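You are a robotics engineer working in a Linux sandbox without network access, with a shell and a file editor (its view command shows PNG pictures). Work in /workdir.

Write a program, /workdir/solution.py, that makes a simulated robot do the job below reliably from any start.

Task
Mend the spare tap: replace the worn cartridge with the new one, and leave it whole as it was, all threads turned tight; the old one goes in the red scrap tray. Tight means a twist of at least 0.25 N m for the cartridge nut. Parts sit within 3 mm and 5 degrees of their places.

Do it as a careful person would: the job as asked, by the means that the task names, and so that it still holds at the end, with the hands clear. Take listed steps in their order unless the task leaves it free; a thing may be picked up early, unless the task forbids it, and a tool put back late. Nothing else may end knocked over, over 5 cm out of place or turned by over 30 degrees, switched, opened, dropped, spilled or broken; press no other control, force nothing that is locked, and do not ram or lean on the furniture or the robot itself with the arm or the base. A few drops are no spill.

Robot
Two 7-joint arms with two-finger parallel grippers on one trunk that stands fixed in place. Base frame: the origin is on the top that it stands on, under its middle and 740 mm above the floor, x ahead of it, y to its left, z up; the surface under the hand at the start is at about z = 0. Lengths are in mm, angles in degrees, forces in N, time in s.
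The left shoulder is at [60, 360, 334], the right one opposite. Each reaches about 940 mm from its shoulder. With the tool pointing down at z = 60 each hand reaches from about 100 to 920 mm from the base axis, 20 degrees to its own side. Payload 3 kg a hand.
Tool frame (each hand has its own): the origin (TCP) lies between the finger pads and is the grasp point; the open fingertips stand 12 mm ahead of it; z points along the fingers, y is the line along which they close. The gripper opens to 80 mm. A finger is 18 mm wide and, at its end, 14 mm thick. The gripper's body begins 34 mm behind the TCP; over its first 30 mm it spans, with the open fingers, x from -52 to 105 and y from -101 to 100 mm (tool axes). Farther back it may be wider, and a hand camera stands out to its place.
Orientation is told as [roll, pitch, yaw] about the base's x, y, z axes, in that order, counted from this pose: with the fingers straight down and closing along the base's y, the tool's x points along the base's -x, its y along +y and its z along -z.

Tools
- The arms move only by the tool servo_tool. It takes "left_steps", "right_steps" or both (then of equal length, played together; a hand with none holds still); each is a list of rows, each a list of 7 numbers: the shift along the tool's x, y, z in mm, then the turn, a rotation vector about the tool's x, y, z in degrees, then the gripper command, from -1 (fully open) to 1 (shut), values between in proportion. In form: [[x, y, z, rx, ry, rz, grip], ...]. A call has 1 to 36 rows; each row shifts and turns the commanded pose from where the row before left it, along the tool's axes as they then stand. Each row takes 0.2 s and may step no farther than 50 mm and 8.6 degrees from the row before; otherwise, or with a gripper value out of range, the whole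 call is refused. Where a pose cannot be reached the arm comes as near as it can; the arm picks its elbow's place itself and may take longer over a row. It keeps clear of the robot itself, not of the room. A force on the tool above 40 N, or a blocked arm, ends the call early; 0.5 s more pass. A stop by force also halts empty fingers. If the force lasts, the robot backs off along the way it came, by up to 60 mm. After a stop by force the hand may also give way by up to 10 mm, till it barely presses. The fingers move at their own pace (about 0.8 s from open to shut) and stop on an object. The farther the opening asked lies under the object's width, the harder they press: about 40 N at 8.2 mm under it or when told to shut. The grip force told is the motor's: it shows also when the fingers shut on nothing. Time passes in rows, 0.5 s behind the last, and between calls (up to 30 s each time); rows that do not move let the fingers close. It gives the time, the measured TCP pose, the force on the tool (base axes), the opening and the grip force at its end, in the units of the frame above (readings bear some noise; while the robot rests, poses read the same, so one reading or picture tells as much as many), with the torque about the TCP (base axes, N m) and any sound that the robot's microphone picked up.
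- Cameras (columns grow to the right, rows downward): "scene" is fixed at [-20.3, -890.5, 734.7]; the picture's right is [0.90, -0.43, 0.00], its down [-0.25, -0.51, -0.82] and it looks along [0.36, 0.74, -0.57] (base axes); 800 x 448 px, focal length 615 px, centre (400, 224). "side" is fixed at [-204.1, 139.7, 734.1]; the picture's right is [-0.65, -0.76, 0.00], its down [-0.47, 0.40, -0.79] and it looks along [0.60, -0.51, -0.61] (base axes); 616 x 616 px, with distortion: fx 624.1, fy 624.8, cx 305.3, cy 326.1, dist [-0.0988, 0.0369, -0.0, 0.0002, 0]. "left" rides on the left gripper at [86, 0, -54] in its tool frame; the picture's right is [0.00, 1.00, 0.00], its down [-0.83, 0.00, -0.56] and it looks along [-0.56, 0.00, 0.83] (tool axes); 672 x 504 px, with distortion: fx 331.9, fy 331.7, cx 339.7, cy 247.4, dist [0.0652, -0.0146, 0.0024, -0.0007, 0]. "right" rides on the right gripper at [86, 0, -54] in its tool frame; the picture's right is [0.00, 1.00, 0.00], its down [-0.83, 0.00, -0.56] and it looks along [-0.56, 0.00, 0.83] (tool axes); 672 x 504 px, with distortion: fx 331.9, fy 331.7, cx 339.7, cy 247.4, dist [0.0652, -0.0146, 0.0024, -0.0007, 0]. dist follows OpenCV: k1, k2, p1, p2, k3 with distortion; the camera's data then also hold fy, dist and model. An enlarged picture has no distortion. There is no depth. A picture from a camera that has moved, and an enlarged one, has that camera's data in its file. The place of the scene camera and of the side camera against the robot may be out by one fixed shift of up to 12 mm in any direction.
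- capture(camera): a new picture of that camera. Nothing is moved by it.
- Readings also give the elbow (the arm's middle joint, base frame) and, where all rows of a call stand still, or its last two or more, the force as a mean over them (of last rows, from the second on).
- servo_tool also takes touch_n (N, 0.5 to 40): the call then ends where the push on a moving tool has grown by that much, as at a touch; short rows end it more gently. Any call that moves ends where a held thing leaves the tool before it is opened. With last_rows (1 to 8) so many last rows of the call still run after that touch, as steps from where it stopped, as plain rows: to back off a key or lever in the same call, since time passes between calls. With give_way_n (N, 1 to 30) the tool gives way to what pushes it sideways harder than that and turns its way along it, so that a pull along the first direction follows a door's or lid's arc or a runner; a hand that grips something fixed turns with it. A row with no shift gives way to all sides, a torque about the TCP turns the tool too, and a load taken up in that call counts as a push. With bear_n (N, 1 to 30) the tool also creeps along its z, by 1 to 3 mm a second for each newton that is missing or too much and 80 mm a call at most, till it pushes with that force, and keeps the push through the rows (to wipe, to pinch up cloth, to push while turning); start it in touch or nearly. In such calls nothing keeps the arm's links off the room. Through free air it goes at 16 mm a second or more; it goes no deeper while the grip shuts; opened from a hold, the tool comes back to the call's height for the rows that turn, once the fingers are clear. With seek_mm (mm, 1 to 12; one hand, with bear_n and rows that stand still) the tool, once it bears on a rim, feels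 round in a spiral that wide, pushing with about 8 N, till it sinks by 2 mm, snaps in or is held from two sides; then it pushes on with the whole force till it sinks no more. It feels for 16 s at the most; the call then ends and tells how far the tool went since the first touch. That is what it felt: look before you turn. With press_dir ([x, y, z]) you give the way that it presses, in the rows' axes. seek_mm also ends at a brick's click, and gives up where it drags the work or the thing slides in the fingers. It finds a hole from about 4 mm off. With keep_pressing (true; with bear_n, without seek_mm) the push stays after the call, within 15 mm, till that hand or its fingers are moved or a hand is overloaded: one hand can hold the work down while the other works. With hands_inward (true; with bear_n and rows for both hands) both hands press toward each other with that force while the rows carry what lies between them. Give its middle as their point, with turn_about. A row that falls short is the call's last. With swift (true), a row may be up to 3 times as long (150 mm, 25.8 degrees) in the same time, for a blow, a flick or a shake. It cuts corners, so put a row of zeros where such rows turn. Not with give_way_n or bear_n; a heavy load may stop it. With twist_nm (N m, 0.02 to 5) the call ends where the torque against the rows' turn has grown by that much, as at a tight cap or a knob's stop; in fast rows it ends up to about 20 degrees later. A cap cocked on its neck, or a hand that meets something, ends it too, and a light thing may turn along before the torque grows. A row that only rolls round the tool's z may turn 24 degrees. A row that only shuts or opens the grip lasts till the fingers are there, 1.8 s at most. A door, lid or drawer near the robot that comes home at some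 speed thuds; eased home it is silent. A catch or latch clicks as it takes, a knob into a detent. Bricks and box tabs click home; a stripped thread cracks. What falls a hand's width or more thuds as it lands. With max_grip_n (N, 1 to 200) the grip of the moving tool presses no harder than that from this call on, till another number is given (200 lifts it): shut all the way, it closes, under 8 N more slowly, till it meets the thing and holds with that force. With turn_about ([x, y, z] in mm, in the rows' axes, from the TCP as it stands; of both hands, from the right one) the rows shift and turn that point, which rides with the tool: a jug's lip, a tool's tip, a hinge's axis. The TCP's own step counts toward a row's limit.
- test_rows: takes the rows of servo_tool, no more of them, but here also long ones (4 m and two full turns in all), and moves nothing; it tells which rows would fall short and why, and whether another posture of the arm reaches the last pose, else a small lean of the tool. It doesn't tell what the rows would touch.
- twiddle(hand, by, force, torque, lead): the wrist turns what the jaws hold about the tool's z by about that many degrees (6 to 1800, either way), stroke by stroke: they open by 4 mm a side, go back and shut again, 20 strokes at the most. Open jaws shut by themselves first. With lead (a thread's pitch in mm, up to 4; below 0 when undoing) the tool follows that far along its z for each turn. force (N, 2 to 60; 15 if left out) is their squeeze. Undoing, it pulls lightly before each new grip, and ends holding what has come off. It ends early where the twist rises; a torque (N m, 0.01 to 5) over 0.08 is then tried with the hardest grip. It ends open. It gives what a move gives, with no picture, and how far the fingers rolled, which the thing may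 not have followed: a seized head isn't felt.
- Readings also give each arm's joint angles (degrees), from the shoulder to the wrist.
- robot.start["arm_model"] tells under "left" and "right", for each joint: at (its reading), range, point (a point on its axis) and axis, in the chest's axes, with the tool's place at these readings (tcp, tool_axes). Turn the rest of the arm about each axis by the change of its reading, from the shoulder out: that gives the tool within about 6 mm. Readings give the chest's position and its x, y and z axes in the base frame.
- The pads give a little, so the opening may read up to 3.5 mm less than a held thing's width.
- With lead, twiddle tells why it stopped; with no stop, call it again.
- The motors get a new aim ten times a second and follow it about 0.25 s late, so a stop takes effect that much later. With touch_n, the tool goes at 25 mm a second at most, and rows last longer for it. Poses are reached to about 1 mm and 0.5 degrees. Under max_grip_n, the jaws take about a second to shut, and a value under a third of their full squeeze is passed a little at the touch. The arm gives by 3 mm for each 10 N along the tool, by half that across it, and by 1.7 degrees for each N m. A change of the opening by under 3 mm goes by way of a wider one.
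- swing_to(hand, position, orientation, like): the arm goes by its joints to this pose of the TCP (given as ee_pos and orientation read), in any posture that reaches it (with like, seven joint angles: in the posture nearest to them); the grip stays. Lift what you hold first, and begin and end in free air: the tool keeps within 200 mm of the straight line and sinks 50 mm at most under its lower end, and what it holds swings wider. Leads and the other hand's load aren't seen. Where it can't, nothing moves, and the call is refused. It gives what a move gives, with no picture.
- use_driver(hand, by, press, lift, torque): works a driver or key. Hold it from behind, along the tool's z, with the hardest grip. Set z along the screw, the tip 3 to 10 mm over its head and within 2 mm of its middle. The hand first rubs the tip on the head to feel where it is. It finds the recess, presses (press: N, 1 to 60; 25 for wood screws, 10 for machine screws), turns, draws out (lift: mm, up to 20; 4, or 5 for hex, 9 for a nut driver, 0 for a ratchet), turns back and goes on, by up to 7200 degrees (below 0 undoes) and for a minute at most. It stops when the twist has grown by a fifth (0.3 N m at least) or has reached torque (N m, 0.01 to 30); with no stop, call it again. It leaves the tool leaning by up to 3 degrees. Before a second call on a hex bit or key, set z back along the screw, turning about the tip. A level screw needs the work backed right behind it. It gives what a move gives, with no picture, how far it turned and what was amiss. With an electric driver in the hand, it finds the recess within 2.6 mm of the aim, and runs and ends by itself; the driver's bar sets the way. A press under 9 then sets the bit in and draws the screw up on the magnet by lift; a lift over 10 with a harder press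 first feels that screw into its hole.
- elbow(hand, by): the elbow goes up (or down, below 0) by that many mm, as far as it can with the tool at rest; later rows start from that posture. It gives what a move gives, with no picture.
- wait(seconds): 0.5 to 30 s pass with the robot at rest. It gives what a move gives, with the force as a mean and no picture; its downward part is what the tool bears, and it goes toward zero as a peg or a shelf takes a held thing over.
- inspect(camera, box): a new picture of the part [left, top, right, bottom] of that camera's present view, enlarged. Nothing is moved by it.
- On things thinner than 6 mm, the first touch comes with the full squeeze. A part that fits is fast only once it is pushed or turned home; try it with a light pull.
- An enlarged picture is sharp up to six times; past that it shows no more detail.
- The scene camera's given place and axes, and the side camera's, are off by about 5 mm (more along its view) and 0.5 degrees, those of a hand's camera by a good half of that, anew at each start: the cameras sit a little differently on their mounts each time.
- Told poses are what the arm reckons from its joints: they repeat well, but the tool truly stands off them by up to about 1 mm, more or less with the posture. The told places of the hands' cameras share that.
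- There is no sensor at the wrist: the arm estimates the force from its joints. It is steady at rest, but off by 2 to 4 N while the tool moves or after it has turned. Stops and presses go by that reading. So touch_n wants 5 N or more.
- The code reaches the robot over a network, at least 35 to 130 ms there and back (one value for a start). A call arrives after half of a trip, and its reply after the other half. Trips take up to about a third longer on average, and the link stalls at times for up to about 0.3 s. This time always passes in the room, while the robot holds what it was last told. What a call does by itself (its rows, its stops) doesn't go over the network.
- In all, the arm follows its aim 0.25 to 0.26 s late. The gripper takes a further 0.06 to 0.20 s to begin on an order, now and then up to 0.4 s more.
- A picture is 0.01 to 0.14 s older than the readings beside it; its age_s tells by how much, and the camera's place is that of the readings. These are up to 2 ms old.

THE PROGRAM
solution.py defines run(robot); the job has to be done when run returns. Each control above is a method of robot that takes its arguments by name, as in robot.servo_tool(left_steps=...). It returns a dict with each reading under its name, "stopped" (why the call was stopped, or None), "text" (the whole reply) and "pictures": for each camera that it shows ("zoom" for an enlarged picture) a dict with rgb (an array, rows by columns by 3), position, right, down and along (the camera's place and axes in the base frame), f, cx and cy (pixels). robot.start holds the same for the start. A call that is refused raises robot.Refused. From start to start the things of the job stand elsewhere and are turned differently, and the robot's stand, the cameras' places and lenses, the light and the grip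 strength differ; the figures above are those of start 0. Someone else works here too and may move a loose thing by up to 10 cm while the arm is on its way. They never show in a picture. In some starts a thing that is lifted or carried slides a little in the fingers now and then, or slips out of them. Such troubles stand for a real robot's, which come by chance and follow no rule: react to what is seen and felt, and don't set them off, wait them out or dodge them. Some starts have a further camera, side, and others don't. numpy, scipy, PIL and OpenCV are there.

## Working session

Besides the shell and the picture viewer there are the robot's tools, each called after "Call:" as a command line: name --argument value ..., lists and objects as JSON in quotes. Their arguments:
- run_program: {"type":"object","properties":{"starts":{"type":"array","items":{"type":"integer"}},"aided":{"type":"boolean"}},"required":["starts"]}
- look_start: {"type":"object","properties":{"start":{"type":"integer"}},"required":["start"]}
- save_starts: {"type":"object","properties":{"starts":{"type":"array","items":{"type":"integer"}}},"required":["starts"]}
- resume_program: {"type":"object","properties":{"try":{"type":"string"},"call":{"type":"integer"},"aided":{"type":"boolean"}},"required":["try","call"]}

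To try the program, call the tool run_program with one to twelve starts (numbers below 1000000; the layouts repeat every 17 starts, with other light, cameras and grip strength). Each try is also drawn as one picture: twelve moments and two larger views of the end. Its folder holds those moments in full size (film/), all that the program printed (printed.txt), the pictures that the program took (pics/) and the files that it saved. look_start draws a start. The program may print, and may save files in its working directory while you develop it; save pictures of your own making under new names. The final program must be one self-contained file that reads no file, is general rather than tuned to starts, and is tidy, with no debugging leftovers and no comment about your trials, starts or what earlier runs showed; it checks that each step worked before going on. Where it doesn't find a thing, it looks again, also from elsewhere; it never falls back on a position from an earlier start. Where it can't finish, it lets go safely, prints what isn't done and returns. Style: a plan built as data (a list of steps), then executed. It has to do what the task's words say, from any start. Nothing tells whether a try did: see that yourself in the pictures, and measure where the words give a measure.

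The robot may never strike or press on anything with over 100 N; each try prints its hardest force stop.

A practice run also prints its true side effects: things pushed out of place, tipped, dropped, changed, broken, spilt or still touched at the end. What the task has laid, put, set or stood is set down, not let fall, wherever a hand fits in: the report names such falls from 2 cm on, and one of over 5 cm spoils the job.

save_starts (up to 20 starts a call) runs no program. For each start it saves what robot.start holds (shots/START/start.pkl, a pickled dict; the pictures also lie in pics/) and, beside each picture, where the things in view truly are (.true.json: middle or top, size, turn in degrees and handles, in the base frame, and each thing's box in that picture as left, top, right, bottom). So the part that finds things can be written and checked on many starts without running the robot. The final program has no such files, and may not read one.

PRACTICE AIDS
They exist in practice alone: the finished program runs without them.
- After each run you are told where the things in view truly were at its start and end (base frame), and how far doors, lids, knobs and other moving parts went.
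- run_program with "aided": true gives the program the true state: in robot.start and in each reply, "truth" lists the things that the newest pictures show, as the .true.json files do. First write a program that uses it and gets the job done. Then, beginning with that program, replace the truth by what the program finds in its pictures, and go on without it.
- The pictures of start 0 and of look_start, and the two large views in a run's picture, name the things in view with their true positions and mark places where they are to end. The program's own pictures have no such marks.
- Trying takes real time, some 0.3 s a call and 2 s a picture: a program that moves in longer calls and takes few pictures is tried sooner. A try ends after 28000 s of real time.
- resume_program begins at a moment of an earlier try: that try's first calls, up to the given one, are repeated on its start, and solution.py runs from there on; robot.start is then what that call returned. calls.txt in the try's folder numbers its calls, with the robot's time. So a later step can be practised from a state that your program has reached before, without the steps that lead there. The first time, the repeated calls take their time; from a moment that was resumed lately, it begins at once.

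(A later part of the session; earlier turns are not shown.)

Call:
run_program --starts '[1,2,3,12,13,16,10,5]' --aided true

```text
start 1: the program ran to its end; ended at 1200 s after 2952 calls; force stops 0; side effects: none; picture: runs/025_start1/film.png
truly, at the start (base frame, mm): new cartridge middle [255.0, -49.0, 33.0], turned -4.0 degrees; tap dome middle [235.0, -200.0, 84.0], turned -90.0 degrees; spare tap lever middle [263.0, -200.0, 121.0], turned -90.0 degrees; red scrap tray top [354.0, -112.0, 4.0], turned 164.0 degrees; leaflet middle [557.0, -234.0, 133.0], turned -91.0 degrees; pink baby bottle middle [390.0, -551.0, 53.0], turned -105.0 degrees; blue baby bottle middle [300.0, -551.0, 53.0], turned -80.0 degrees; yellow baby bottle middle [210.0, -551.0, 53.0], turned -70.0 degrees; scrap tray middle [354.0, -112.0, 13.0], turned -16.0 degrees; leaflet middle [574.0, -786.0, 133.0], turned -90.0 degrees; bottle nipple middle [235.0, -651.0, 19.0], turned -90.0 degrees
truly, at the end (base frame, mm): new cartridge middle [194.0, -127.0, 33.0], turned -7.0 degrees; cartridge nut middle [235.0, -200.0, 85.0], turned -90.0 degrees; tap dome middle [154.0, -99.0, 28.0], turned 82.0 degrees; spare tap lever middle [289.0, -305.0, 13.0], turned 78.0 degrees; worn cartridge middle [233.0, -200.0, 91.0], turned -90.0 degrees; red scrap tray top [354.0, -112.0, 4.0], turned 164.0 degrees; scrap tray middle [354.0, -112.0, 13.0], turned -16.0 degrees; orange baby t-shirt middle [265.0, 163.0, 23.0], its own corners (two of the hem, then the upper outer ends) [[269.0, 148.0, 9.0], [276.0, 166.0, 5.0], [208.0, 223.0, 5.0], [345.0, 168.0, 5.0]], the middle of its top edge [251.0, 64.0, 5.0], 28% lying open; laundry tray middle [355.0,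 150.0, 18.0], turned -91.0 degrees; teal baby t-shirt middle [440.0, 151.0, 25.0], its own corners (two of the hem, then the upper outer ends) [[492.0, 210.0, 6.0], [485.0, 186.0, 5.0], [524.0, 130.0, 9.0], [424.0, 189.0, 10.0]], the middle of its top edge [392.0, 146.0, 9.0], 29% lying open; leaflet middle [557.0, -234.0, 133.0], turned -91.0 degrees
Stopped: the dome could not be put in its place. Not done: pull the dome off; unscrew the

start 2: the program ran to its end; ended at 1156 s after 701 calls; force stops 0; side effects: tp lever was dropped, not set down; tp dome was dropped, not set down; tp cartridge was dropped, not set down; picture: runs/025_start2/film.png
truly, at the start (base frame, mm): new cartridge middle [390.0, -227.0, 33.0], turned 108.0 degrees; tap dome middle [285.0, -200.0, 84.0], turned -90.0 degrees; spare tap lever middle [313.0, -200.0, 121.0], turned -90.0 degrees; red scrap tray top [418.0, -59.0, 4.0], turned 108.0 degrees; leaflet middle [611.0, -219.0, 133.0], turned -93.0 degrees; pink baby bottle middle [440.0, -551.0, 53.0], turned -105.0 degrees; blue baby bottle middle [350.0, -551.0, 53.0], turned -80.0 degrees; scrap tray middle [418.0, -59.0, 13.0], turned -72.0 degrees; yellow baby bottle middle [260.0, -551.0, 53.0], turned -70.0 degrees; teal baby t-shirt middle [489.0, 148.0, 25.0], its own corners (two of the hem, then the upper outer ends) [[540.0, 208.0, 6.0], [534.0, 183.0, 5.0], [573.0, 130.0, 9.0], [473.0, 186.0, 10.0]], the middle of its top edge [441.0, 142.0, 9.0], 29% lying open; laundry tray middle [405.0, 145.0, 18.0], turned -90.0 degrees
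truly, at the end (base frame, mm): new cartridge middle [284.0, -200.0, 91.0], turned -90.0 degrees; tap dome middle [285.0, -200.0, 84.0], turned 95.0 degrees; spare tap lever middle [313.0, -200.0, 121.0], turned -90.0 degrees; worn cartridge middle [417.0, -59.0, 37.0], turned -90.0 degrees; red scrap tray top [418.0, -59.0, 4.0], turned 108.0 degrees; leaflet middle [602.0, -251.0, 133.0], turned -93.0 degrees; scrap tray middle [418.0, -59.0, 13.0], turned -72.0 degrees; teal baby t-shirt middle [492.0, 156.0, 25.0], its own corners (two of the hem, then the upper outer ends) [[546.0, 213.0, 6.0], [539.0, 190.0, 5.0], [576.0, 132.0, 9.0], [477.0, 195.0, 10.0]], the middle of its top edge [444.0, 154.0, 9.0], 28% lying open; laundry tray middle [408.0, 160.0, 18.0], turned -94.0 degrees
The tap is mended.

start 3: the program ran to its end; ended at 773 s after 447 calls; force stops 0; side effects: none; picture: runs/025_start3/film.png
truly, at the start (base frame, mm): new cartridge middle [305.0, -112.0, 33.0], turned -67.0 degrees; tap dome middle [285.0, -250.0, 84.0], turned -90.0 degrees; spare tap lever middle [313.0, -250.0, 121.0], turned -90.0 degrees; red scrap tray top [403.0, -178.0, 4.0], turned 95.0 degrees; pink baby bottle middle [440.0, -601.0, 53.0], turned -105.0 degrees; blue baby bottle middle [350.0, -601.0, 53.0], turned -80.0 degrees; leaflet middle [592.0, -256.0, 133.0], turned -88.0 degrees; yellow baby bottle middle [260.0, -601.0, 53.0], turned -70.0 degrees; teal baby t-shirt middle [489.0, 98.0, 25.0], its own corners (two of the hem, then the upper outer ends) [[540.0, 158.0, 6.0], [534.0, 133.0, 5.0], [573.0, 80.0, 9.0], [473.0, 136.0, 10.0]], the middle of its top edge [441.0, 92.0, 9.0], 29% lying open; scrap tray middle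 [403.0, -178.0, 13.0], turned -85.0 degrees; laundry tray middle [405.0, 95.0, 18.0], turned -90.0 degrees; orange baby t-shirt middle [315.0, 109.0, 23.0], its own corners (two of the hem, then the upper outer ends) [[318.0, 94.0, 9.0], [325.0, 112.0, 5.0], [257.0, 169.0, 5.0], [395.0, 114.0, 5.0]], the middle of its top edge [303.0, 9.0, 6.0], 29% lying open
truly, at the end (base frame, mm): new cartridge middle [284.0, -250.0, 91.0], turned -91.0 degrees; tap dome middle [285.0, -250.0, 84.0], turned 62.0 degrees; spare tap lever middle [313.0, -250.0, 121.0], turned -91.0 degrees; worn cartridge middle [412.0, -175.0, 22.0], turned -125.0 degrees; red scrap tray top [395.0, -189.0, 4.0], turned 96.0 degrees; leaflet middle [592.0, -256.0, 133.0], turned -88.0 degrees; scrap tray middle [395.0, -189.0, 13.0], turned -84.0 degrees
The tap is mended.

start 12: the program ran to its end; ended at 1141 s after 3074 calls; force stops 0; side effects: none; picture: runs/025_start12/film.png
truly, at the start (base frame, mm): new cartridge middle [236.0, -22.0, 33.0], turned 32.0 degrees; tap dome middle [285.0, -150.0, 84.0], turned -90.0 degrees; spare tap lever middle [313.0, -150.0, 121.0], turned -90.0 degrees; red scrap tray top [340.0, -9.0, 4.0], turned 93.0 degrees; pink baby bottle middle [440.0, -501.0, 53.0], turned -105.0 degrees; blue baby bottle middle [350.0, -501.0, 53.0], turned -80.0 degrees; yellow baby bottle middle [260.0, -501.0, 53.0], turned -70.0 degrees; leaflet middle [624.0, -736.0, 133.0], turned -90.0 degrees; bottle nipple middle [285.0, -601.0, 19.0], turned -90.0 degrees; teal baby t-shirt middle [489.0, 198.0, 25.0], its own corners (two of the hem, then the upper outer ends) [[540.0, 258.0, 6.0], [534.0, 233.0, 5.0], [573.0, 180.0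, 9.0], [473.0, 236.0, 10.0]], the middle of its top edge [441.0, 192.0, 9.0], 29% lying open; leaflet middle [548.0, -171.0, 133.0], turned -83.0 degrees; bottle holder middle [400.0, -736.0, 18.0], turned -90.0 degrees; bottle nipple middle [285.0, -676.0, 19.0], turned -90.0 degrees; scrap tray middle [340.0, -9.0, 13.0], turned -87.0 degrees; laundry tray middle [405.0, 195.0, 18.0], turned -90.0 degrees; orange baby t-shirt middle [314.0, 209.0, 23.0], its own corners (two of the hem, then the upper outer ends) [[318.0, 194.0, 9.0], [325.0, 212.0, 5.0], [257.0, 269.0, 5.0], [395.0, 214.0, 5.0]], the middle of its top edge [303.0, 109.0, 6.0], 29% lying open
truly, at the end (base frame, mm): new cartridge middle [236.0, -22.0, 33.0], turned 32.0 degrees; cartridge nut middle [285.0, -150.0, 85.0], turned -90.0 degrees; tap dome middle [198.0, -92.0, 28.0], turned -61.0 degrees; spare tap lever middle [61.0, -10.0, 13.0], turned 16.0 degrees; worn cartridge middle [283.0, -150.0, 91.0], turned -90.0 degrees; red scrap tray top [340.0, -9.0, 4.0], turned 93.0 degrees; scrap tray middle [340.0, -9.0, 13.0], turned -87.0 degrees; orange baby t-shirt middle [314.0, 209.0, 23.0], its own corners (two of the hem, then the upper outer ends) [[318.0, 194.0, 9.0], [325.0, 212.0, 5.0], [257.0, 269.0, 5.0], [395.0, 214.0, 5.0]], the middle of its top edge [303.0, 109.0, 6.0], 29% lying open; leaflet middle [548.0, -171.0, 133.0], turned -83.0 degrees; laundry tray middle [405.0, 195.0, 18.0], turned -90.0 degrees; yellow baby bottle middle [260.0, -501.0, 53.0], turned -70.0 degrees
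Stopped: the dome could not be put in its place. Not done: pull the dome off; unscrew the

start 13: the program ran to its end; ended at 877 s after 356 calls; force stops 0; side effects: none; picture: runs/025_start13/film.png
truly, at the start (base frame, mm): new cartridge middle [131.0, -156.0, 33.0], turned -28.0 degrees; tap dome middle [185.0, -250.0, 84.0], turned -90.0 degrees; spare tap lever middle [213.0, -250.0, 121.0], turned -90.0 degrees; red scrap tray top [244.0, -107.0, 4.0], turned 75.0 degrees; pink baby bottle middle [340.0, -601.0, 53.0], turned -105.0 degrees; blue baby bottle middle [250.0, -601.0, 53.0], turned -80.0 degrees; leaflet middle [454.0, -254.0, 133.0], turned -88.0 degrees; teal baby t-shirt middle [389.0, 98.0, 25.0], its own corners (two of the hem, then the upper outer ends) [[440.0, 158.0, 6.0], [434.0, 133.0, 5.0], [473.0, 80.0, 9.0], [373.0, 136.0, 10.0]], the middle of its top edge [341.0, 92.0, 9.0], 29% lying open; leaflet middle [524.0, -836.0, 133.0], turned -90.0 degrees; laundry tray middle [305.0, 95.0, 18.0], turned -90.0 degrees
truly, at the end (base frame, mm): new cartridge middle [131.0, -156.0, 33.0], turned -28.0 degrees; cartridge nut middle [185.0, -250.0, 85.0], turned -90.0 degrees; tap dome middle [185.0, -250.0, 84.0], turned -90.0 degrees; spare tap lever middle [226.0, -279.0, 24.0], turned -78.0 degrees; worn cartridge middle [183.0, -250.0, 91.0], turned -90.0 degrees; red scrap tray top [244.0, -107.0, 4.0], turned 75.0 degrees; leaflet middle [454.0, -254.0, 133.0], turned -88.0 degrees; scrap tray middle [244.0, -107.0, 13.0], turned -105.0 degrees; laundry tray middle [305.0, 95.0, 18.0], turned -90.0 degrees; orange baby t-shirt middle [215.0, 108.0, 23.0], its own corners (two of the hem,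 then the upper outer ends) [[218.0, 94.0, 9.0], [225.0, 112.0, 5.0], [157.0, 169.0, 5.0], [295.0, 114.0, 5.0]], the middle of its top edge [203.0, 9.0, 6.0], 29% lying open; teal baby t-shirt middle [389.0, 98.0, 25.0], its own corners (two of the hem, then the upper outer ends) [[440.0, 158.0, 6.0], [434.0, 133.0, 5.0], [473.0, 80.0, 9.0], [373.0, 136.0, 10.0]], the middle of its top edge [341.0, 92.0, 9.0], 29% lying open; pink baby bottle middle [340.0, -601.0, 53.0], turned -105.0 degrees
Stopped: the lever could not be put in its place. Not done: pull the lever off; pull the d

start 16: the program ran to its end; ended at 3247 s after 3009 calls; force stops 0; side effects: none; picture: runs/025_start16/film.png
truly, at the start (base frame, mm): new cartridge middle [86.0, -229.0, 33.0], turned 58.0 degrees; tap dome middle [185.0, -250.0, 84.0], turned -90.0 degrees; spare tap lever middle [213.0, -250.0, 121.0], turned -90.0 degrees; red scrap tray top [284.0, -107.0, 4.0], turned 99.0 degrees; pink baby bottle middle [340.0, -601.0, 53.0], turned -105.0 degrees; leaflet middle [504.0, -265.0, 133.0], turned -90.0 degrees; blue baby bottle middle [250.0, -601.0, 53.0], turned -80.0 degrees; teal baby t-shirt middle [389.0, 98.0, 25.0], its own corners (two of the hem, then the upper outer ends) [[440.0, 158.0, 6.0], [434.0, 133.0, 5.0], [473.0, 80.0, 9.0], [373.0, 136.0, 10.0]], the middle of its top edge [341.0, 92.0, 9.0], 29% lying open
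truly, at the end (base frame, mm): new cartridge middle [86.0, -229.0, 33.0], turned 58.0 degrees; tap dome middle [380.0, -450.0, 22.0], turned -151.0 degrees; spare tap lever middle [199.0, -140.0, 13.0], turned -125.0 degrees; red scrap tray top [285.0, -107.0, 4.0], turned 100.0 degrees; leaflet middle [504.0, -265.0, 133.0], turned -90.0 degrees; scrap tray middle [285.0, -107.0, 13.0], turned -80.0 degrees; pink baby bottle middle [340.0, -601.0, 53.0], turned -105.0 degrees; blue baby bottle middle [250.0, -601.0, 53.0], turned -80.0 degrees; yellow baby bottle middle [160.0, -601.0, 53.0], turned -70.0 degrees
Stopped: the dome could not be put in its place. Not done: pull the dome off; unscrew the

start 10: the program ran to its end; ended at 1066 s after 3046 calls; force stops 0; side effects: none; picture: runs/025_start10/film.png
truly, at the start (base frame, mm): new cartridge middle [186.0, -153.0, 33.0], turned -166.0 degrees; tap dome middle [285.0, -300.0, 84.0], turned -90.0 degrees; spare tap lever middle [313.0, -300.0, 121.0], turned -90.0 degrees; red scrap tray top [350.0, -161.0, 4.0], turned 117.0 degrees; leaflet middle [599.0, -323.0, 133.0], turned -96.0 degrees; pink baby bottle middle [440.0, -651.0, 53.0], turned -105.0 degrees; blue baby bottle middle [350.0, -651.0, 53.0], turned -80.0 degrees; teal baby t-shirt middle [489.0, 48.0, 25.0], its own corners (two of the hem, then the upper outer ends) [[540.0, 108.0, 6.0], [534.0, 83.0, 5.0], [573.0, 30.0, 9.0], [473.0, 86.0, 10.0]], the middle of its top edge [441.0, 42.0, 9.0], 29% lying open; yellow baby bottle middle [260.0, -651.0, 53.0], turned -70.0 degrees; laundry tray middle [405.0, 45.0, 18.0], turned -90.0 degrees
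truly, at the end (base frame, mm): new cartridge middle [186.0, -153.0, 33.0], turned -166.0 degrees; tap dome middle [285.0, -300.0, 84.0], turned -90.0 degrees; spare tap lever middle [303.0, -219.0, 15.0], turned -4.0 degrees; red scrap tray top [334.0, -143.0, 4.0], turned 112.0 degrees; scrap tray middle [334.0, -143.0, 13.0], turned -68.0 degrees; leaflet middle [599.0, -323.0, 133.0], turned -97.0 degrees; orange baby t-shirt middle [315.0, 59.0, 23.0], its own corners (two of the hem, then the upper outer ends) [[318.0, 44.0, 9.0], [325.0, 62.0, 5.0], [257.0, 119.0, 5.0], [395.0, 64.0, 5.0]], the middle of its top edge [303.0, -41.0, 6.0], 29% lying open; laundry tray middle [405.0, 45.0, 18.0], turned -90.0 degrees; teal baby t-shirt middle [489.0, 48.0, 25.0], its own corners (two of the hem, then the upper outer ends) [[540.0, 108.0, 6.0], [534.0, 83.0, 5.0], [573.0, 30.0, 9.0], [473.0, 86.0, 10.0]], the middle of its top edge [441.0, 42.0, 9.0], 29% lying open; blue baby bottle middle [350.0, -651.0, 53.0], turned -80.0 degrees
Stopped: the lever could not be put in its place. Not done: pull the lever off; pull the d

start 5: the program ran to its end; ended at 782 s after 339 calls; force stops 0; side effects: none; picture: runs/025_start5/film.png
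truly, at the start (base frame, mm): new cartridge middle [161.0, -209.0, 33.0], turned 78.0 degrees; tap dome middle [285.0, -200.0, 84.0], turned -90.0 degrees; spare tap lever middle [313.0, -200.0, 121.0], turned -90.0 degrees; red scrap tray top [277.0, -62.0, 4.0], turned 52.0 degrees; blue baby bottle middle [350.0, -551.0, 53.0], turned -80.0 degrees; yellow baby bottle middle [260.0, -551.0, 53.0], turned -70.0 degrees; pink baby bottle middle [440.0, -551.0, 53.0], turned -105.0 degrees; leaflet middle [609.0, -220.0, 133.0], turned -91.0 degrees; bottle nipple middle [285.0, -651.0, 19.0], turned -90.0 degrees; teal baby t-shirt middle [489.0, 148.0, 25.0], its own corners (two of the hem, then the upper outer ends) [[540.0, 208.0, 6.0], [534.0, 183.0, 5.0], [573.0, 130.0, 9.0], [473.0, 186.0, 10.0]], the middle of its top edge [441.0, 142.0, 9.0], 29% lying open; bottle nipple middle [285.0, -726.0, 19.0], turned -90.0 degrees; scrap tray middle [277.0, -62.0, 13.0], turned -128.0 degrees; laundry tray middle [405.0, 145.0, 18.0], turned -90.0 degrees
truly, at the end (base frame, mm): new cartridge middle [161.0, -209.0, 33.0], turned 78.0 degrees; cartridge nut middle [285.0, -200.0, 85.0], turned -90.0 degrees; tap dome middle [285.0, -200.0, 84.0], turned -90.0 degrees; spare tap lever middle [292.0, -129.0, 17.0], turned -165.0 degrees; worn cartridge middle [283.0, -200.0, 91.0], turned -90.0 degrees; red scrap tray top [275.0, -60.0, 4.0], turned 52.0 degrees; scrap tray middle [275.0, -60.0, 13.0], turned -128.0 degrees; leaflet middle [609.0, -220.0, 133.0], turned -91.0 degrees; orange baby t-shirt middle [315.0, 159.0, 23.0], its own corners (two of the hem, then the upper outer ends) [[318.0, 144.0, 9.0], [325.0, 162.0, 5.0], [257.0, 219.0, 5.0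], [395.0, 164.0, 5.0]], the middle of its top edge [303.0, 59.0, 6.0], 29% lying open; laundry tray middle [405.0, 145.0, 18.0], turned -90.0 degrees; teal baby t-shirt middle [489.0, 148.0, 25.0], its own corners (two of the hem, then the upper outer ends) [[540.0, 208.0, 6.0], [534.0, 183.0, 5.0], [573.0, 130.0, 9.0], [473.0, 186.0, 10.0]], the middle of its top edge [441.0, 142.0, 9.0], 29% lying open
Stopped: the lever could not be put in its place. Not done: pull the lever off; pull the d
```

```bash
cd /workdir; ls runs | tail -30; wc -l src/*.py; for d in runs/025_*; do echo $d; wc -l $d/log.txt; done
```

```text
020_start23
020_start24
020_start25
020_start28
020_start30
020_start31
020_start32
021_start24
022_start24
023_start30
024_start18
024_start23
024_start26
024_start27
024_start29
024_start30
024_start33
024_start34
024_start36
024_start37
024_start40
024_start47
025_start1
025_start10
025_start12
025_start13
025_start16
025_start2
025_start3
025_start5
  132 src/a_geometry.py
  161 src/b_shapes.py
  117 src/c_things.py
  296 src/d_vision.py
  179 src/e_arm.py
  223 src/f_look.py
  240 src/g_hands.py
  258 src/h_job.py
 1606 total
runs/025_start1
2960 runs/025_start1/log.txt
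runs/025_start10
3049 runs/025_start10/log.txt
runs/025_start12
3077 runs/025_start12/log.txt
runs/025_start13
360 runs/025_start13/log.txt
runs/025_start16
2747 runs/025_start16/log.txt
runs/025_start2
691 runs/025_start2/log.txt
runs/025_start3
507 runs/025_start3/log.txt
runs/025_start5
343 runs/025_start5/log.txt
```

```bash
cd /workdir; cat src/a_geometry.py src/b_shapes.py src/c_things.py
```

```text
"""Mend the spare tap: strip it, swap its cartridge, and build it up again.

The left arm does the work and sees with its own hand camera; the right arm is
turned out of the way. Poses are 4x4 matrices in the base frame, lengths are in
mm and angles in degrees. The job itself is the list PLAN at the end.
"""
import itertools
import math
import re
from contextlib import suppress
from dataclasses import dataclass
from functools import cache, cached_property
from typing import NamedTuple

import cv2
import numpy as np
from scipy.ndimage import gaussian_filter1d
from scipy.optimize import least_squares
from scipy.spatial import ConvexHull, cKDTree
from scipy.spatial.transform import Rotation


class Mishap(Exception):
    """Something went wrong that a fresh look and another attempt may put right."""


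class Misplaced(Mishap):
    """A thing was found to stand elsewhere than thought, before any harm was done."""


class OutOfReach(Mishap):
    """The arm stopped at one of its own limits."""


class Unfinished(Exception):
    """A step of the plan cannot be done."""


# ---------------------------------------------------------------- poses

def shift(x=0.0, y=0.0, z=0.0):
    pose = np.eye(4)
    pose[:3, 3] = x, y, z
    return pose


def turn(roll=0.0, pitch=0.0, yaw=0.0):
    pose = np.eye(4)
    pose[:3, :3] = Rotation.from_euler("xyz", [roll, pitch, yaw], degrees=True).as_matrix()
    return pose


DOWN = turn(pitch=180)
inverse = np.linalg.inv


def moved(pose, points):
    return np.asarray(points, float) @ pose[:3, :3].T + pose[:3, 3]


def length(vectors):
    return np.linalg.norm(vectors, axis=-1)


def unit(vectors):
    return vectors / np.maximum(length(vectors), 1e-9)[..., None]


def wrapped(angle, middle=0.0, period=360.0):
    return (angle - middle + period / 2) % period - period / 2 + middle


def bearing(vector):
    return math.degrees(math.atan2(vector[1], vector[0]))


def tilt_of(pose):
    return math.degrees(math.acos(np.clip(pose[2, 2], -1, 1)))


def raised(pose, height):
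    return shift(z=height) @ pose


def backed_off(tool, distance):
    return tool @ shift(z=-distance)


def screw(motion, about=(0, 0, 0)):
    """A small shift and a small turn (in radians) about a point, as a pose."""
    pose = shift(*np.add(about, motion[:3]))
    pose[:3, :3] = Rotation.from_rotvec(motion[3:]).as_matrix()
    return pose @ shift(*np.negative(about))


def span(half, step):
    return np.arange(-half, half + step / 2, step)


def lattice(xs, ys, zs):
    return np.array(list(itertools.product(xs, ys, zs)), float)


def cheapest_first(entries):
    return sorted(entries, key=lambda entry: entry[0])


def tool_pose(position, yaw, lean=0.0):
    """Fingers down; a lean above 0 swings them toward the camera's side."""
    return shift(*position) @ turn(pitch=lean, yaw=yaw) @ DOWN


def tool_coordinates(pose):
    """x, y, z, roll, pitch and yaw of a tool pose, the yaw within the wrist's range."""
    roll, pitch, yaw = Rotation.from_matrix((pose @ DOWN)[:3, :3]).as_euler("xyz", degrees=True)
    return np.array([*pose[:3, 3], roll, pitch, wrapped(yaw, WRIST_MIDDLE)])


def tool_yaw(pose):
    return tool_coordinates(pose)[5]


def glide(start, end, step=40.0, eased=True):
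    """Tool poses on the straight way from start to end, one for each row."""
    first, last = tool_coordinates(start), tool_coordinates(end)
    rows = max(length((last - first)[:3]) / step, length((last - first)[3:]) / 7.5, 1e-3)
    shares = np.linspace(0, 1, math.ceil(rows * (math.pi / 2 if eased else 1)) + 1)[1:]
    if eased:
        shares = (1 - np.cos(math.pi * shares)) / 2
    return [shift(*c[:3]) @ turn(*c[3:]) @ DOWN for c in first + np.outer(shares, last - first)]


# ---------------------------------------------------------------- shapes

class Lathe:
    """A solid of revolution about z. Its (radius, z) outline runs anticlockwise."""

    CELL, RIM = 0.2, 4.0

    def __init__(self, *outline, at=np.eye(4)):
        self.at = at
        self.corners = np.array(outline, float)
        self.sides = np.roll(self.corners, -1, axis=0) - self.corners
        self.normals = unit(self.sides[:, ::-1] * [1, -1])
        self.low = np.array([0, self.corners[:, 1].min() - self.RIM])
        self.high = self.corners.max(axis=0) + self.RIM
        columns, rows = np.round((self.high - self.low) / self.CELL).astype(int) + 1
        solid = np.zeros((rows, columns), np.uint8)
        cv2.fillPoly(solid, [np.round((self.corners - self.low) / self.CELL).astype(np.int32)], 1)
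        self.field = self.CELL * (cv2.distanceTransform(1 - solid, cv2.DIST_L2, 5)
                                  - cv2.distanceTransform(solid, cv2.DIST_L2, 5))

    def distance(self, points):
        flat = np.stack([np.hypot(points[..., 0], points[..., 1]), points[..., 2]], axis=-1)
        near = np.clip(flat, self.low, self.high)
        cell = np.round((near - self.low) / self.CELL).astype(int)
        return self.field[cell[..., 1], cell[..., 0]] + length(flat - near)

    @staticmethod
    def spun(flat, angles):
        """Points or directions (radius, z) set round the axis at these angles."""
        radius, z, angles = np.broadcast_arrays(flat[..., 0], flat[..., 1], angles)
        return np.stack([radius * np.cos(angles), radius * np.sin(angles), z], axis=-1)

    def surface(self, spacing):
        for corner, side in zip(self.corners, self.sides):
            for flat in corner + np.outer(shares_of(length(side), spacing), side):
                if flat[0] > 0:
                    yield self.spun(flat, math.tau * shares_of(math.tau * flat[0], spacing))

    def lines(self, eye, spacing):
        """Points and tangents of the creases and silhouettes that an eye might see."""
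        for i, (corner, side, normal) in enumerate(zip(self.corners, self.sides, self.normals)):
            if corner[0] > 0:
                angles = math.tau * shares_of(math.tau * corner[0], spacing)
                ring = self.spun(corner, angles)
                before, after = (np.sum(self.spun(n, angles) * (eye - ring), axis=1) > 0
                                 for n in (self.normals[i - 1], normal))
                keep = before | after if self.normals[i - 1] @ normal < 0.78 else before != after
                yield ring[keep], self.spun(np.array([1, 0]), angles[keep] + math.pi / 2)
            if normal[0] > 0.05:
                reach = corner[0] - normal[1] * (eye[2] - corner[1]) / normal[0]
                if abs(reach) < length(eye[:2]):
                    flat = corner + np.outer(shares_of(length(side), spacing), side)
                    for sign in (-1, 1):
                        angle = math.atan2(eye[1], eye[0]) + sign * math.acos(reach / length(eye[:2]))
                        yield self.spun(flat, angle), self.spun(unit(side) + 0 * flat, angle)


class Block:
    """A box between two opposite corners."""

    def __init__(self, low, high, at=np.eye(4)):
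        self.at = at @ shift(*np.add(low, high) / 2)
        self.half = np.abs(np.subtract(high, low)) / 2

    def distance(self, points):
        beyond = np.abs(points) - self.half
        return length(np.maximum(beyond, 0)) + np.minimum(beyond.max(axis=-1), 0)

    def surface(self, spacing):
        steps = [np.linspace(-h, h, math.ceil(2 * h / spacing) + 1) for h in self.half]
        grid = np.stack(np.meshgrid(*steps), axis=-1).reshape(-1, 3)
        yield grid[self.distance(grid) > -1e-6]

    def lines(self, eye, spacing):
        for axis, signs in itertools.product(range(3), itertools.product((-1, 1), repeat=2)):
            tangent = np.eye(3)[axis]
            along = (2 * shares_of(2 * self.half[axis], spacing) - 1) * self.half[axis]
            points = np.insert(signs, axis, 0) * self.half + np.outer(along, tangent)
            yield points, tangent + 0 * points


def shares_of(extent, spacing):
    count = max(1, round(extent / spacing))
    return (np.arange(count) + 0.5) / count


class Shape:
    """A rigid body made of lathes, blocks and other shapes."""

    def __init__(self, *pieces, at=np.eye(4)):
        self.at = at
        self.pieces = [(piece, inverse(piece.at)) for piece in pieces]

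    def distance(self, points):
        """How far each point is outside the body; below 0 within it."""
        return np.min([piece.distance(moved(back, points)) for piece, back in self.pieces], axis=0)

    def surface(self, spacing):
        return [moved(piece.at, points) for piece, _ in self.pieces for points in piece.surface(spacing)]

    @cached_property
    def cloud(self):
        return np.vstack(self.surface(4.0))

    @cached_property
    def hull(self):
        return self.cloud[ConvexHull(self.cloud).vertices]

    @cached_property
    def middle(self):
        return (self.cloud.min(axis=0) + self.cloud.max(axis=0)) / 2

    @cached_property
    def radius(self):
        return length(self.cloud - self.middle).max()

    def lines(self, eye, spacing):
        return [(moved(piece.at, points), tangents @ piece.at[:3, :3].T) for piece, back in self.pieces
                for points, tangents in piece.lines(moved(back, eye), spacing)]

    def hides(self, points, eye):
        """For each point, whether the body lies between it and the eye."""
        rays, reach = unit(eye - points), length(eye - points)
        travelled = np.full(len(points), 1.0)
        hidden = np.zeros(len(points), bool)
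        live = np.flatnonzero(length(np.cross(self.middle - points, rays)) < self.radius)
        while len(live):
            gap = self.distance(points[live] + rays[live] * travelled[live, None])
            hidden[live] = gap < -0.45
            travelled[live] += np.maximum(gap, 1.0)
            live = live[~hidden[live] & (travelled[live] < reach[live] - 45)]
        return hidden


def lowest(shape, pose):
    return moved(pose, shape.hull)[:, 2].min()


def mismatch(shape, pose, other_pose):
    return length(moved(pose, shape.hull) - moved(other_pose, shape.hull)).max()


def clearance(shape, pose, points):
    near = points[length(points - moved(pose, shape.middle)) < shape.radius + 30]
    return shape.distance(moved(inverse(pose), near)).min(initial=30.0)


def has_room(shape, pose, others):
    """Whether a body at this pose would keep out of the table and the other bodies."""
    points = moved(pose, shape.cloud[::3])
    depths = np.min([points[:, 2] + 2] + [body.distance(moved(inverse(at), points)) for body, at in others], axis=0)
    return np.mean(depths < -3) < 0.05


def settled(shape, pose, floor):
    """How a body comes to rest on a floor from this pose: upright, on its side or upside down."""
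    axis = unit(np.cross(pose[:3, 2], (0, 0, 1))) * math.radians(wrapped(tilt_of(pose), period=90))
    pose = screw([0, 0, 0, *axis], moved(pose, shape.middle)) @ pose
    return raised(pose, floor - lowest(shape, pose))


# ---------------------------------------------------------------- the robot and the things

OWN_SHOULDER, IDLE_SHOULDER = np.array([60.0, 360.0]), np.array([60.0, -360.0])
WRIST_MIDDLE = -115.0
FULLY_OPEN = 80.0
CAMERA = (86.0, 0.0, -54.0)
MOST_SLANT = 58.0
WRIST = Shape(Lathe((0, -75), (45, -75), (60, -40), (60, 40), (45, 75), (0, 75), at=shift(88, 0, -210) @ turn(roll=90)))


@cache
def finger_shapes(opening):
    inner = opening / 2
    return [Shape(block) for side in (-1, 1) for block in (
        Block((-9, side * inner, -10), (9, side * (inner + 14), 12)),
        Block((-11, side * inner, -34), (11, side * (inner + 26), -10)))]


@cache
def hand_shape(opening):
    return Shape(*finger_shapes(opening),
                 Block((-32, -101, -130), (32, 101, -34)),
                 Block((-52, -45, -130), (0, 45, -40)),
                 Block((60, -25, -110), (108, 25, -34)),
                 Block((-70, -70, -290), (70, 70, -130)))


def hand_and_wrist(tool, opening):
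    """Their shapes and poses; the wrist stands out toward its own shoulder."""
    side = bearing(moved(inverse(tool), (*OWN_SHOULDER, tool[2, 3])))
    return [(hand_shape(opening), tool), (WRIST, tool @ turn(yaw=side))]


class Handhold(NamedTuple):
    point: tuple              # between the fingers, in the thing's frame
    width: float
    spacing: int = 15         # degrees between the directions in which they can shut on it
    endwise: bool = False     # they shut along the thing's axis, not across it
    short_by: float = 0.0     # how far the TCP stays behind the point

    @property
    def is_round(self):
        return self.spacing < 90

    @property
    def opening(self):
        return min(self.width + 20, FULLY_OPEN)

    def grip(self, yaw, lean):
        """The tool's pose in the thing's frame."""
        return backed_off(shift(*self.point) @ turn(roll=90 * self.endwise) @ tool_pose((0, 0, 0), yaw, lean), self.short_by)


def by_the_ends(height, short_by):
    return Handhold((0, 0, height / 2), height, spacing=180, endwise=True, short_by=short_by)


ANY_TILT = tuple((tilt, 0) for tilt in (0, 15, 30, 50, 70, 90, 110, 130, 150, 165, 180))


@dataclass(eq=False)
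class Thing:
    """A thing's own frame has its origin under its middle and its z along its axis."""
    name: str
    shape: Shape
    colour: tuple = None         # hue and least saturation; None for steel
    postures: tuple = ANY_TILT   # (tilt, spin about its axis) in which it may come to rest
    round: bool = False          # any turn about its axis will do
    snaps: bool = False          # it is held in the tap by a catch
    seat: float = 0.0            # height of its foot in the whole tap
    entry: float = 0.0           # height of its foot where it is just clear of the tap
    handholds: tuple = ()        # it is put on the tap by the first


TAP = Thing("tap", Shape(
    Block((-44, -44, 0), (44, 44, 11)), Block((-12, -68, 0), (12, 68, 3)),
    Lathe((0, 11), (31, 11), (31, 14), (27.5, 15), (27.5, 62), (21, 62), (21, 84), (18.5, 84), (18.5, 58), (0, 58)),
    Lathe((0, 0), (10.5, 0), (10.5, 88), (0, 88), at=shift(20, 0, 38) @ turn(pitch=74)),
    Lathe((0, 43), (10.5, 43), (10.5, 58), (7, 66), (0, 71), at=shift(110))))
TRAY_FLOOR = 4.0
TRAY = Thing("scrap tray", Shape(
    Block((-50, -50, 0), (50, 50, TRAY_FLOOR)),
    *(Block((46, -50, 0), (50, 50, 25), at=turn(yaw=yaw)) for yaw in (0, 90, 180, 270))),
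    colour=(8, 0.27))
DOTS = np.array([(0, 7, 25.3), (0, -7, 25.3)])
LEVER = Thing("lever", Shape(
    Lathe((0, 0), (19, 0), (19, 14.7), (0, 14.7)), Lathe((0, 14.7), (19, 14.7), (18.8, 20.7), (16, 25), (0, 25)),
    Block((17, -6.5, 16.7), (72.4, 6.5, 21.6)),
    *(Lathe((0, -5), (2.75, -5), (2.75, 0), (0, 0), at=shift(*dot)) for dot in DOTS)),
    postures=((0, 0), (17, 0), (90, 80), (90, -80), (180, 0)),
    snaps=True, seat=108, entry=124,
    handholds=(Handhold((0, 0, 16), 38), Handhold((50, 0, 19), 13, spacing=180), Handhold((0, 0, -3), 38),
               by_the_ends(25, 12)))
DOME = Thing("dome", Shape(
    Lathe((26, 0), (27.65, 0), (27.65, 35), (26.3, 39.5), (23, 42.8), (18.5, 44.3), (13.4, 44.3), (13.4, 42.3),
          (18, 42.3), (22, 41), (25, 38), (26, 35))),
    round=True, snaps=True, seat=62, entry=124,
    handholds=(Handhold((0, 0, 31.5), 55), Handhold((0, 0, 10), 55), by_the_ends(44, 24)))
NUT_RIM = Handhold((0, 0, 18.5), 49)
NUT = Thing("cartridge nut", Shape(
    Lathe((22, 0), (24.5, 0), (24.5, 20), (24, 23), (12.7, 23), (12.7, 21), (22, 21))),
    colour=(-73, 0.45), round=True, seat=74, entry=124,
    handholds=(NUT_RIM, Handhold((0, 0, -2), 49), by_the_ends(23, 22)))
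CARTRIDGE = Shape(
    Lathe((0, 0), (17.5, 0), (17.5, 35.7), (12.1, 35.7), (12.1, 47), (11, 48), (0, 48)),
    Block((-4.5, -4.5, 48), (4.5, 4.5, 65.5)), Block((-20.4, -3.8, 12), (-17, 3.8, 30)))
STEM = Handhold((0, 0, 62), 9, spacing=90)
CARTRIDGE_HOLDS = (STEM, Handhold((0, 0, 52), 24), by_the_ends(65.5, 3))
WORN = Thing("worn cartridge", CARTRIDGE, colour=(-42, 0.09), seat=58, entry=84, handholds=CARTRIDGE_HOLDS)
NEW = Thing("new cartridge", CARTRIDGE, colour=(122, 0.3), seat=58, entry=84, handholds=CARTRIDGE_HOLDS)

THREAD_PITCH, THREAD_TURNS = 2.0, 3.0
THREAD_LENGTH = THREAD_PITCH * THREAD_TURNS
LEAST_TWIST, PROVING_TWIST, MOST_TWIST = 0.25, 0.4, 1.3   # N m
WRIST_GIVE = 1.7                                          # degrees for each N m
```

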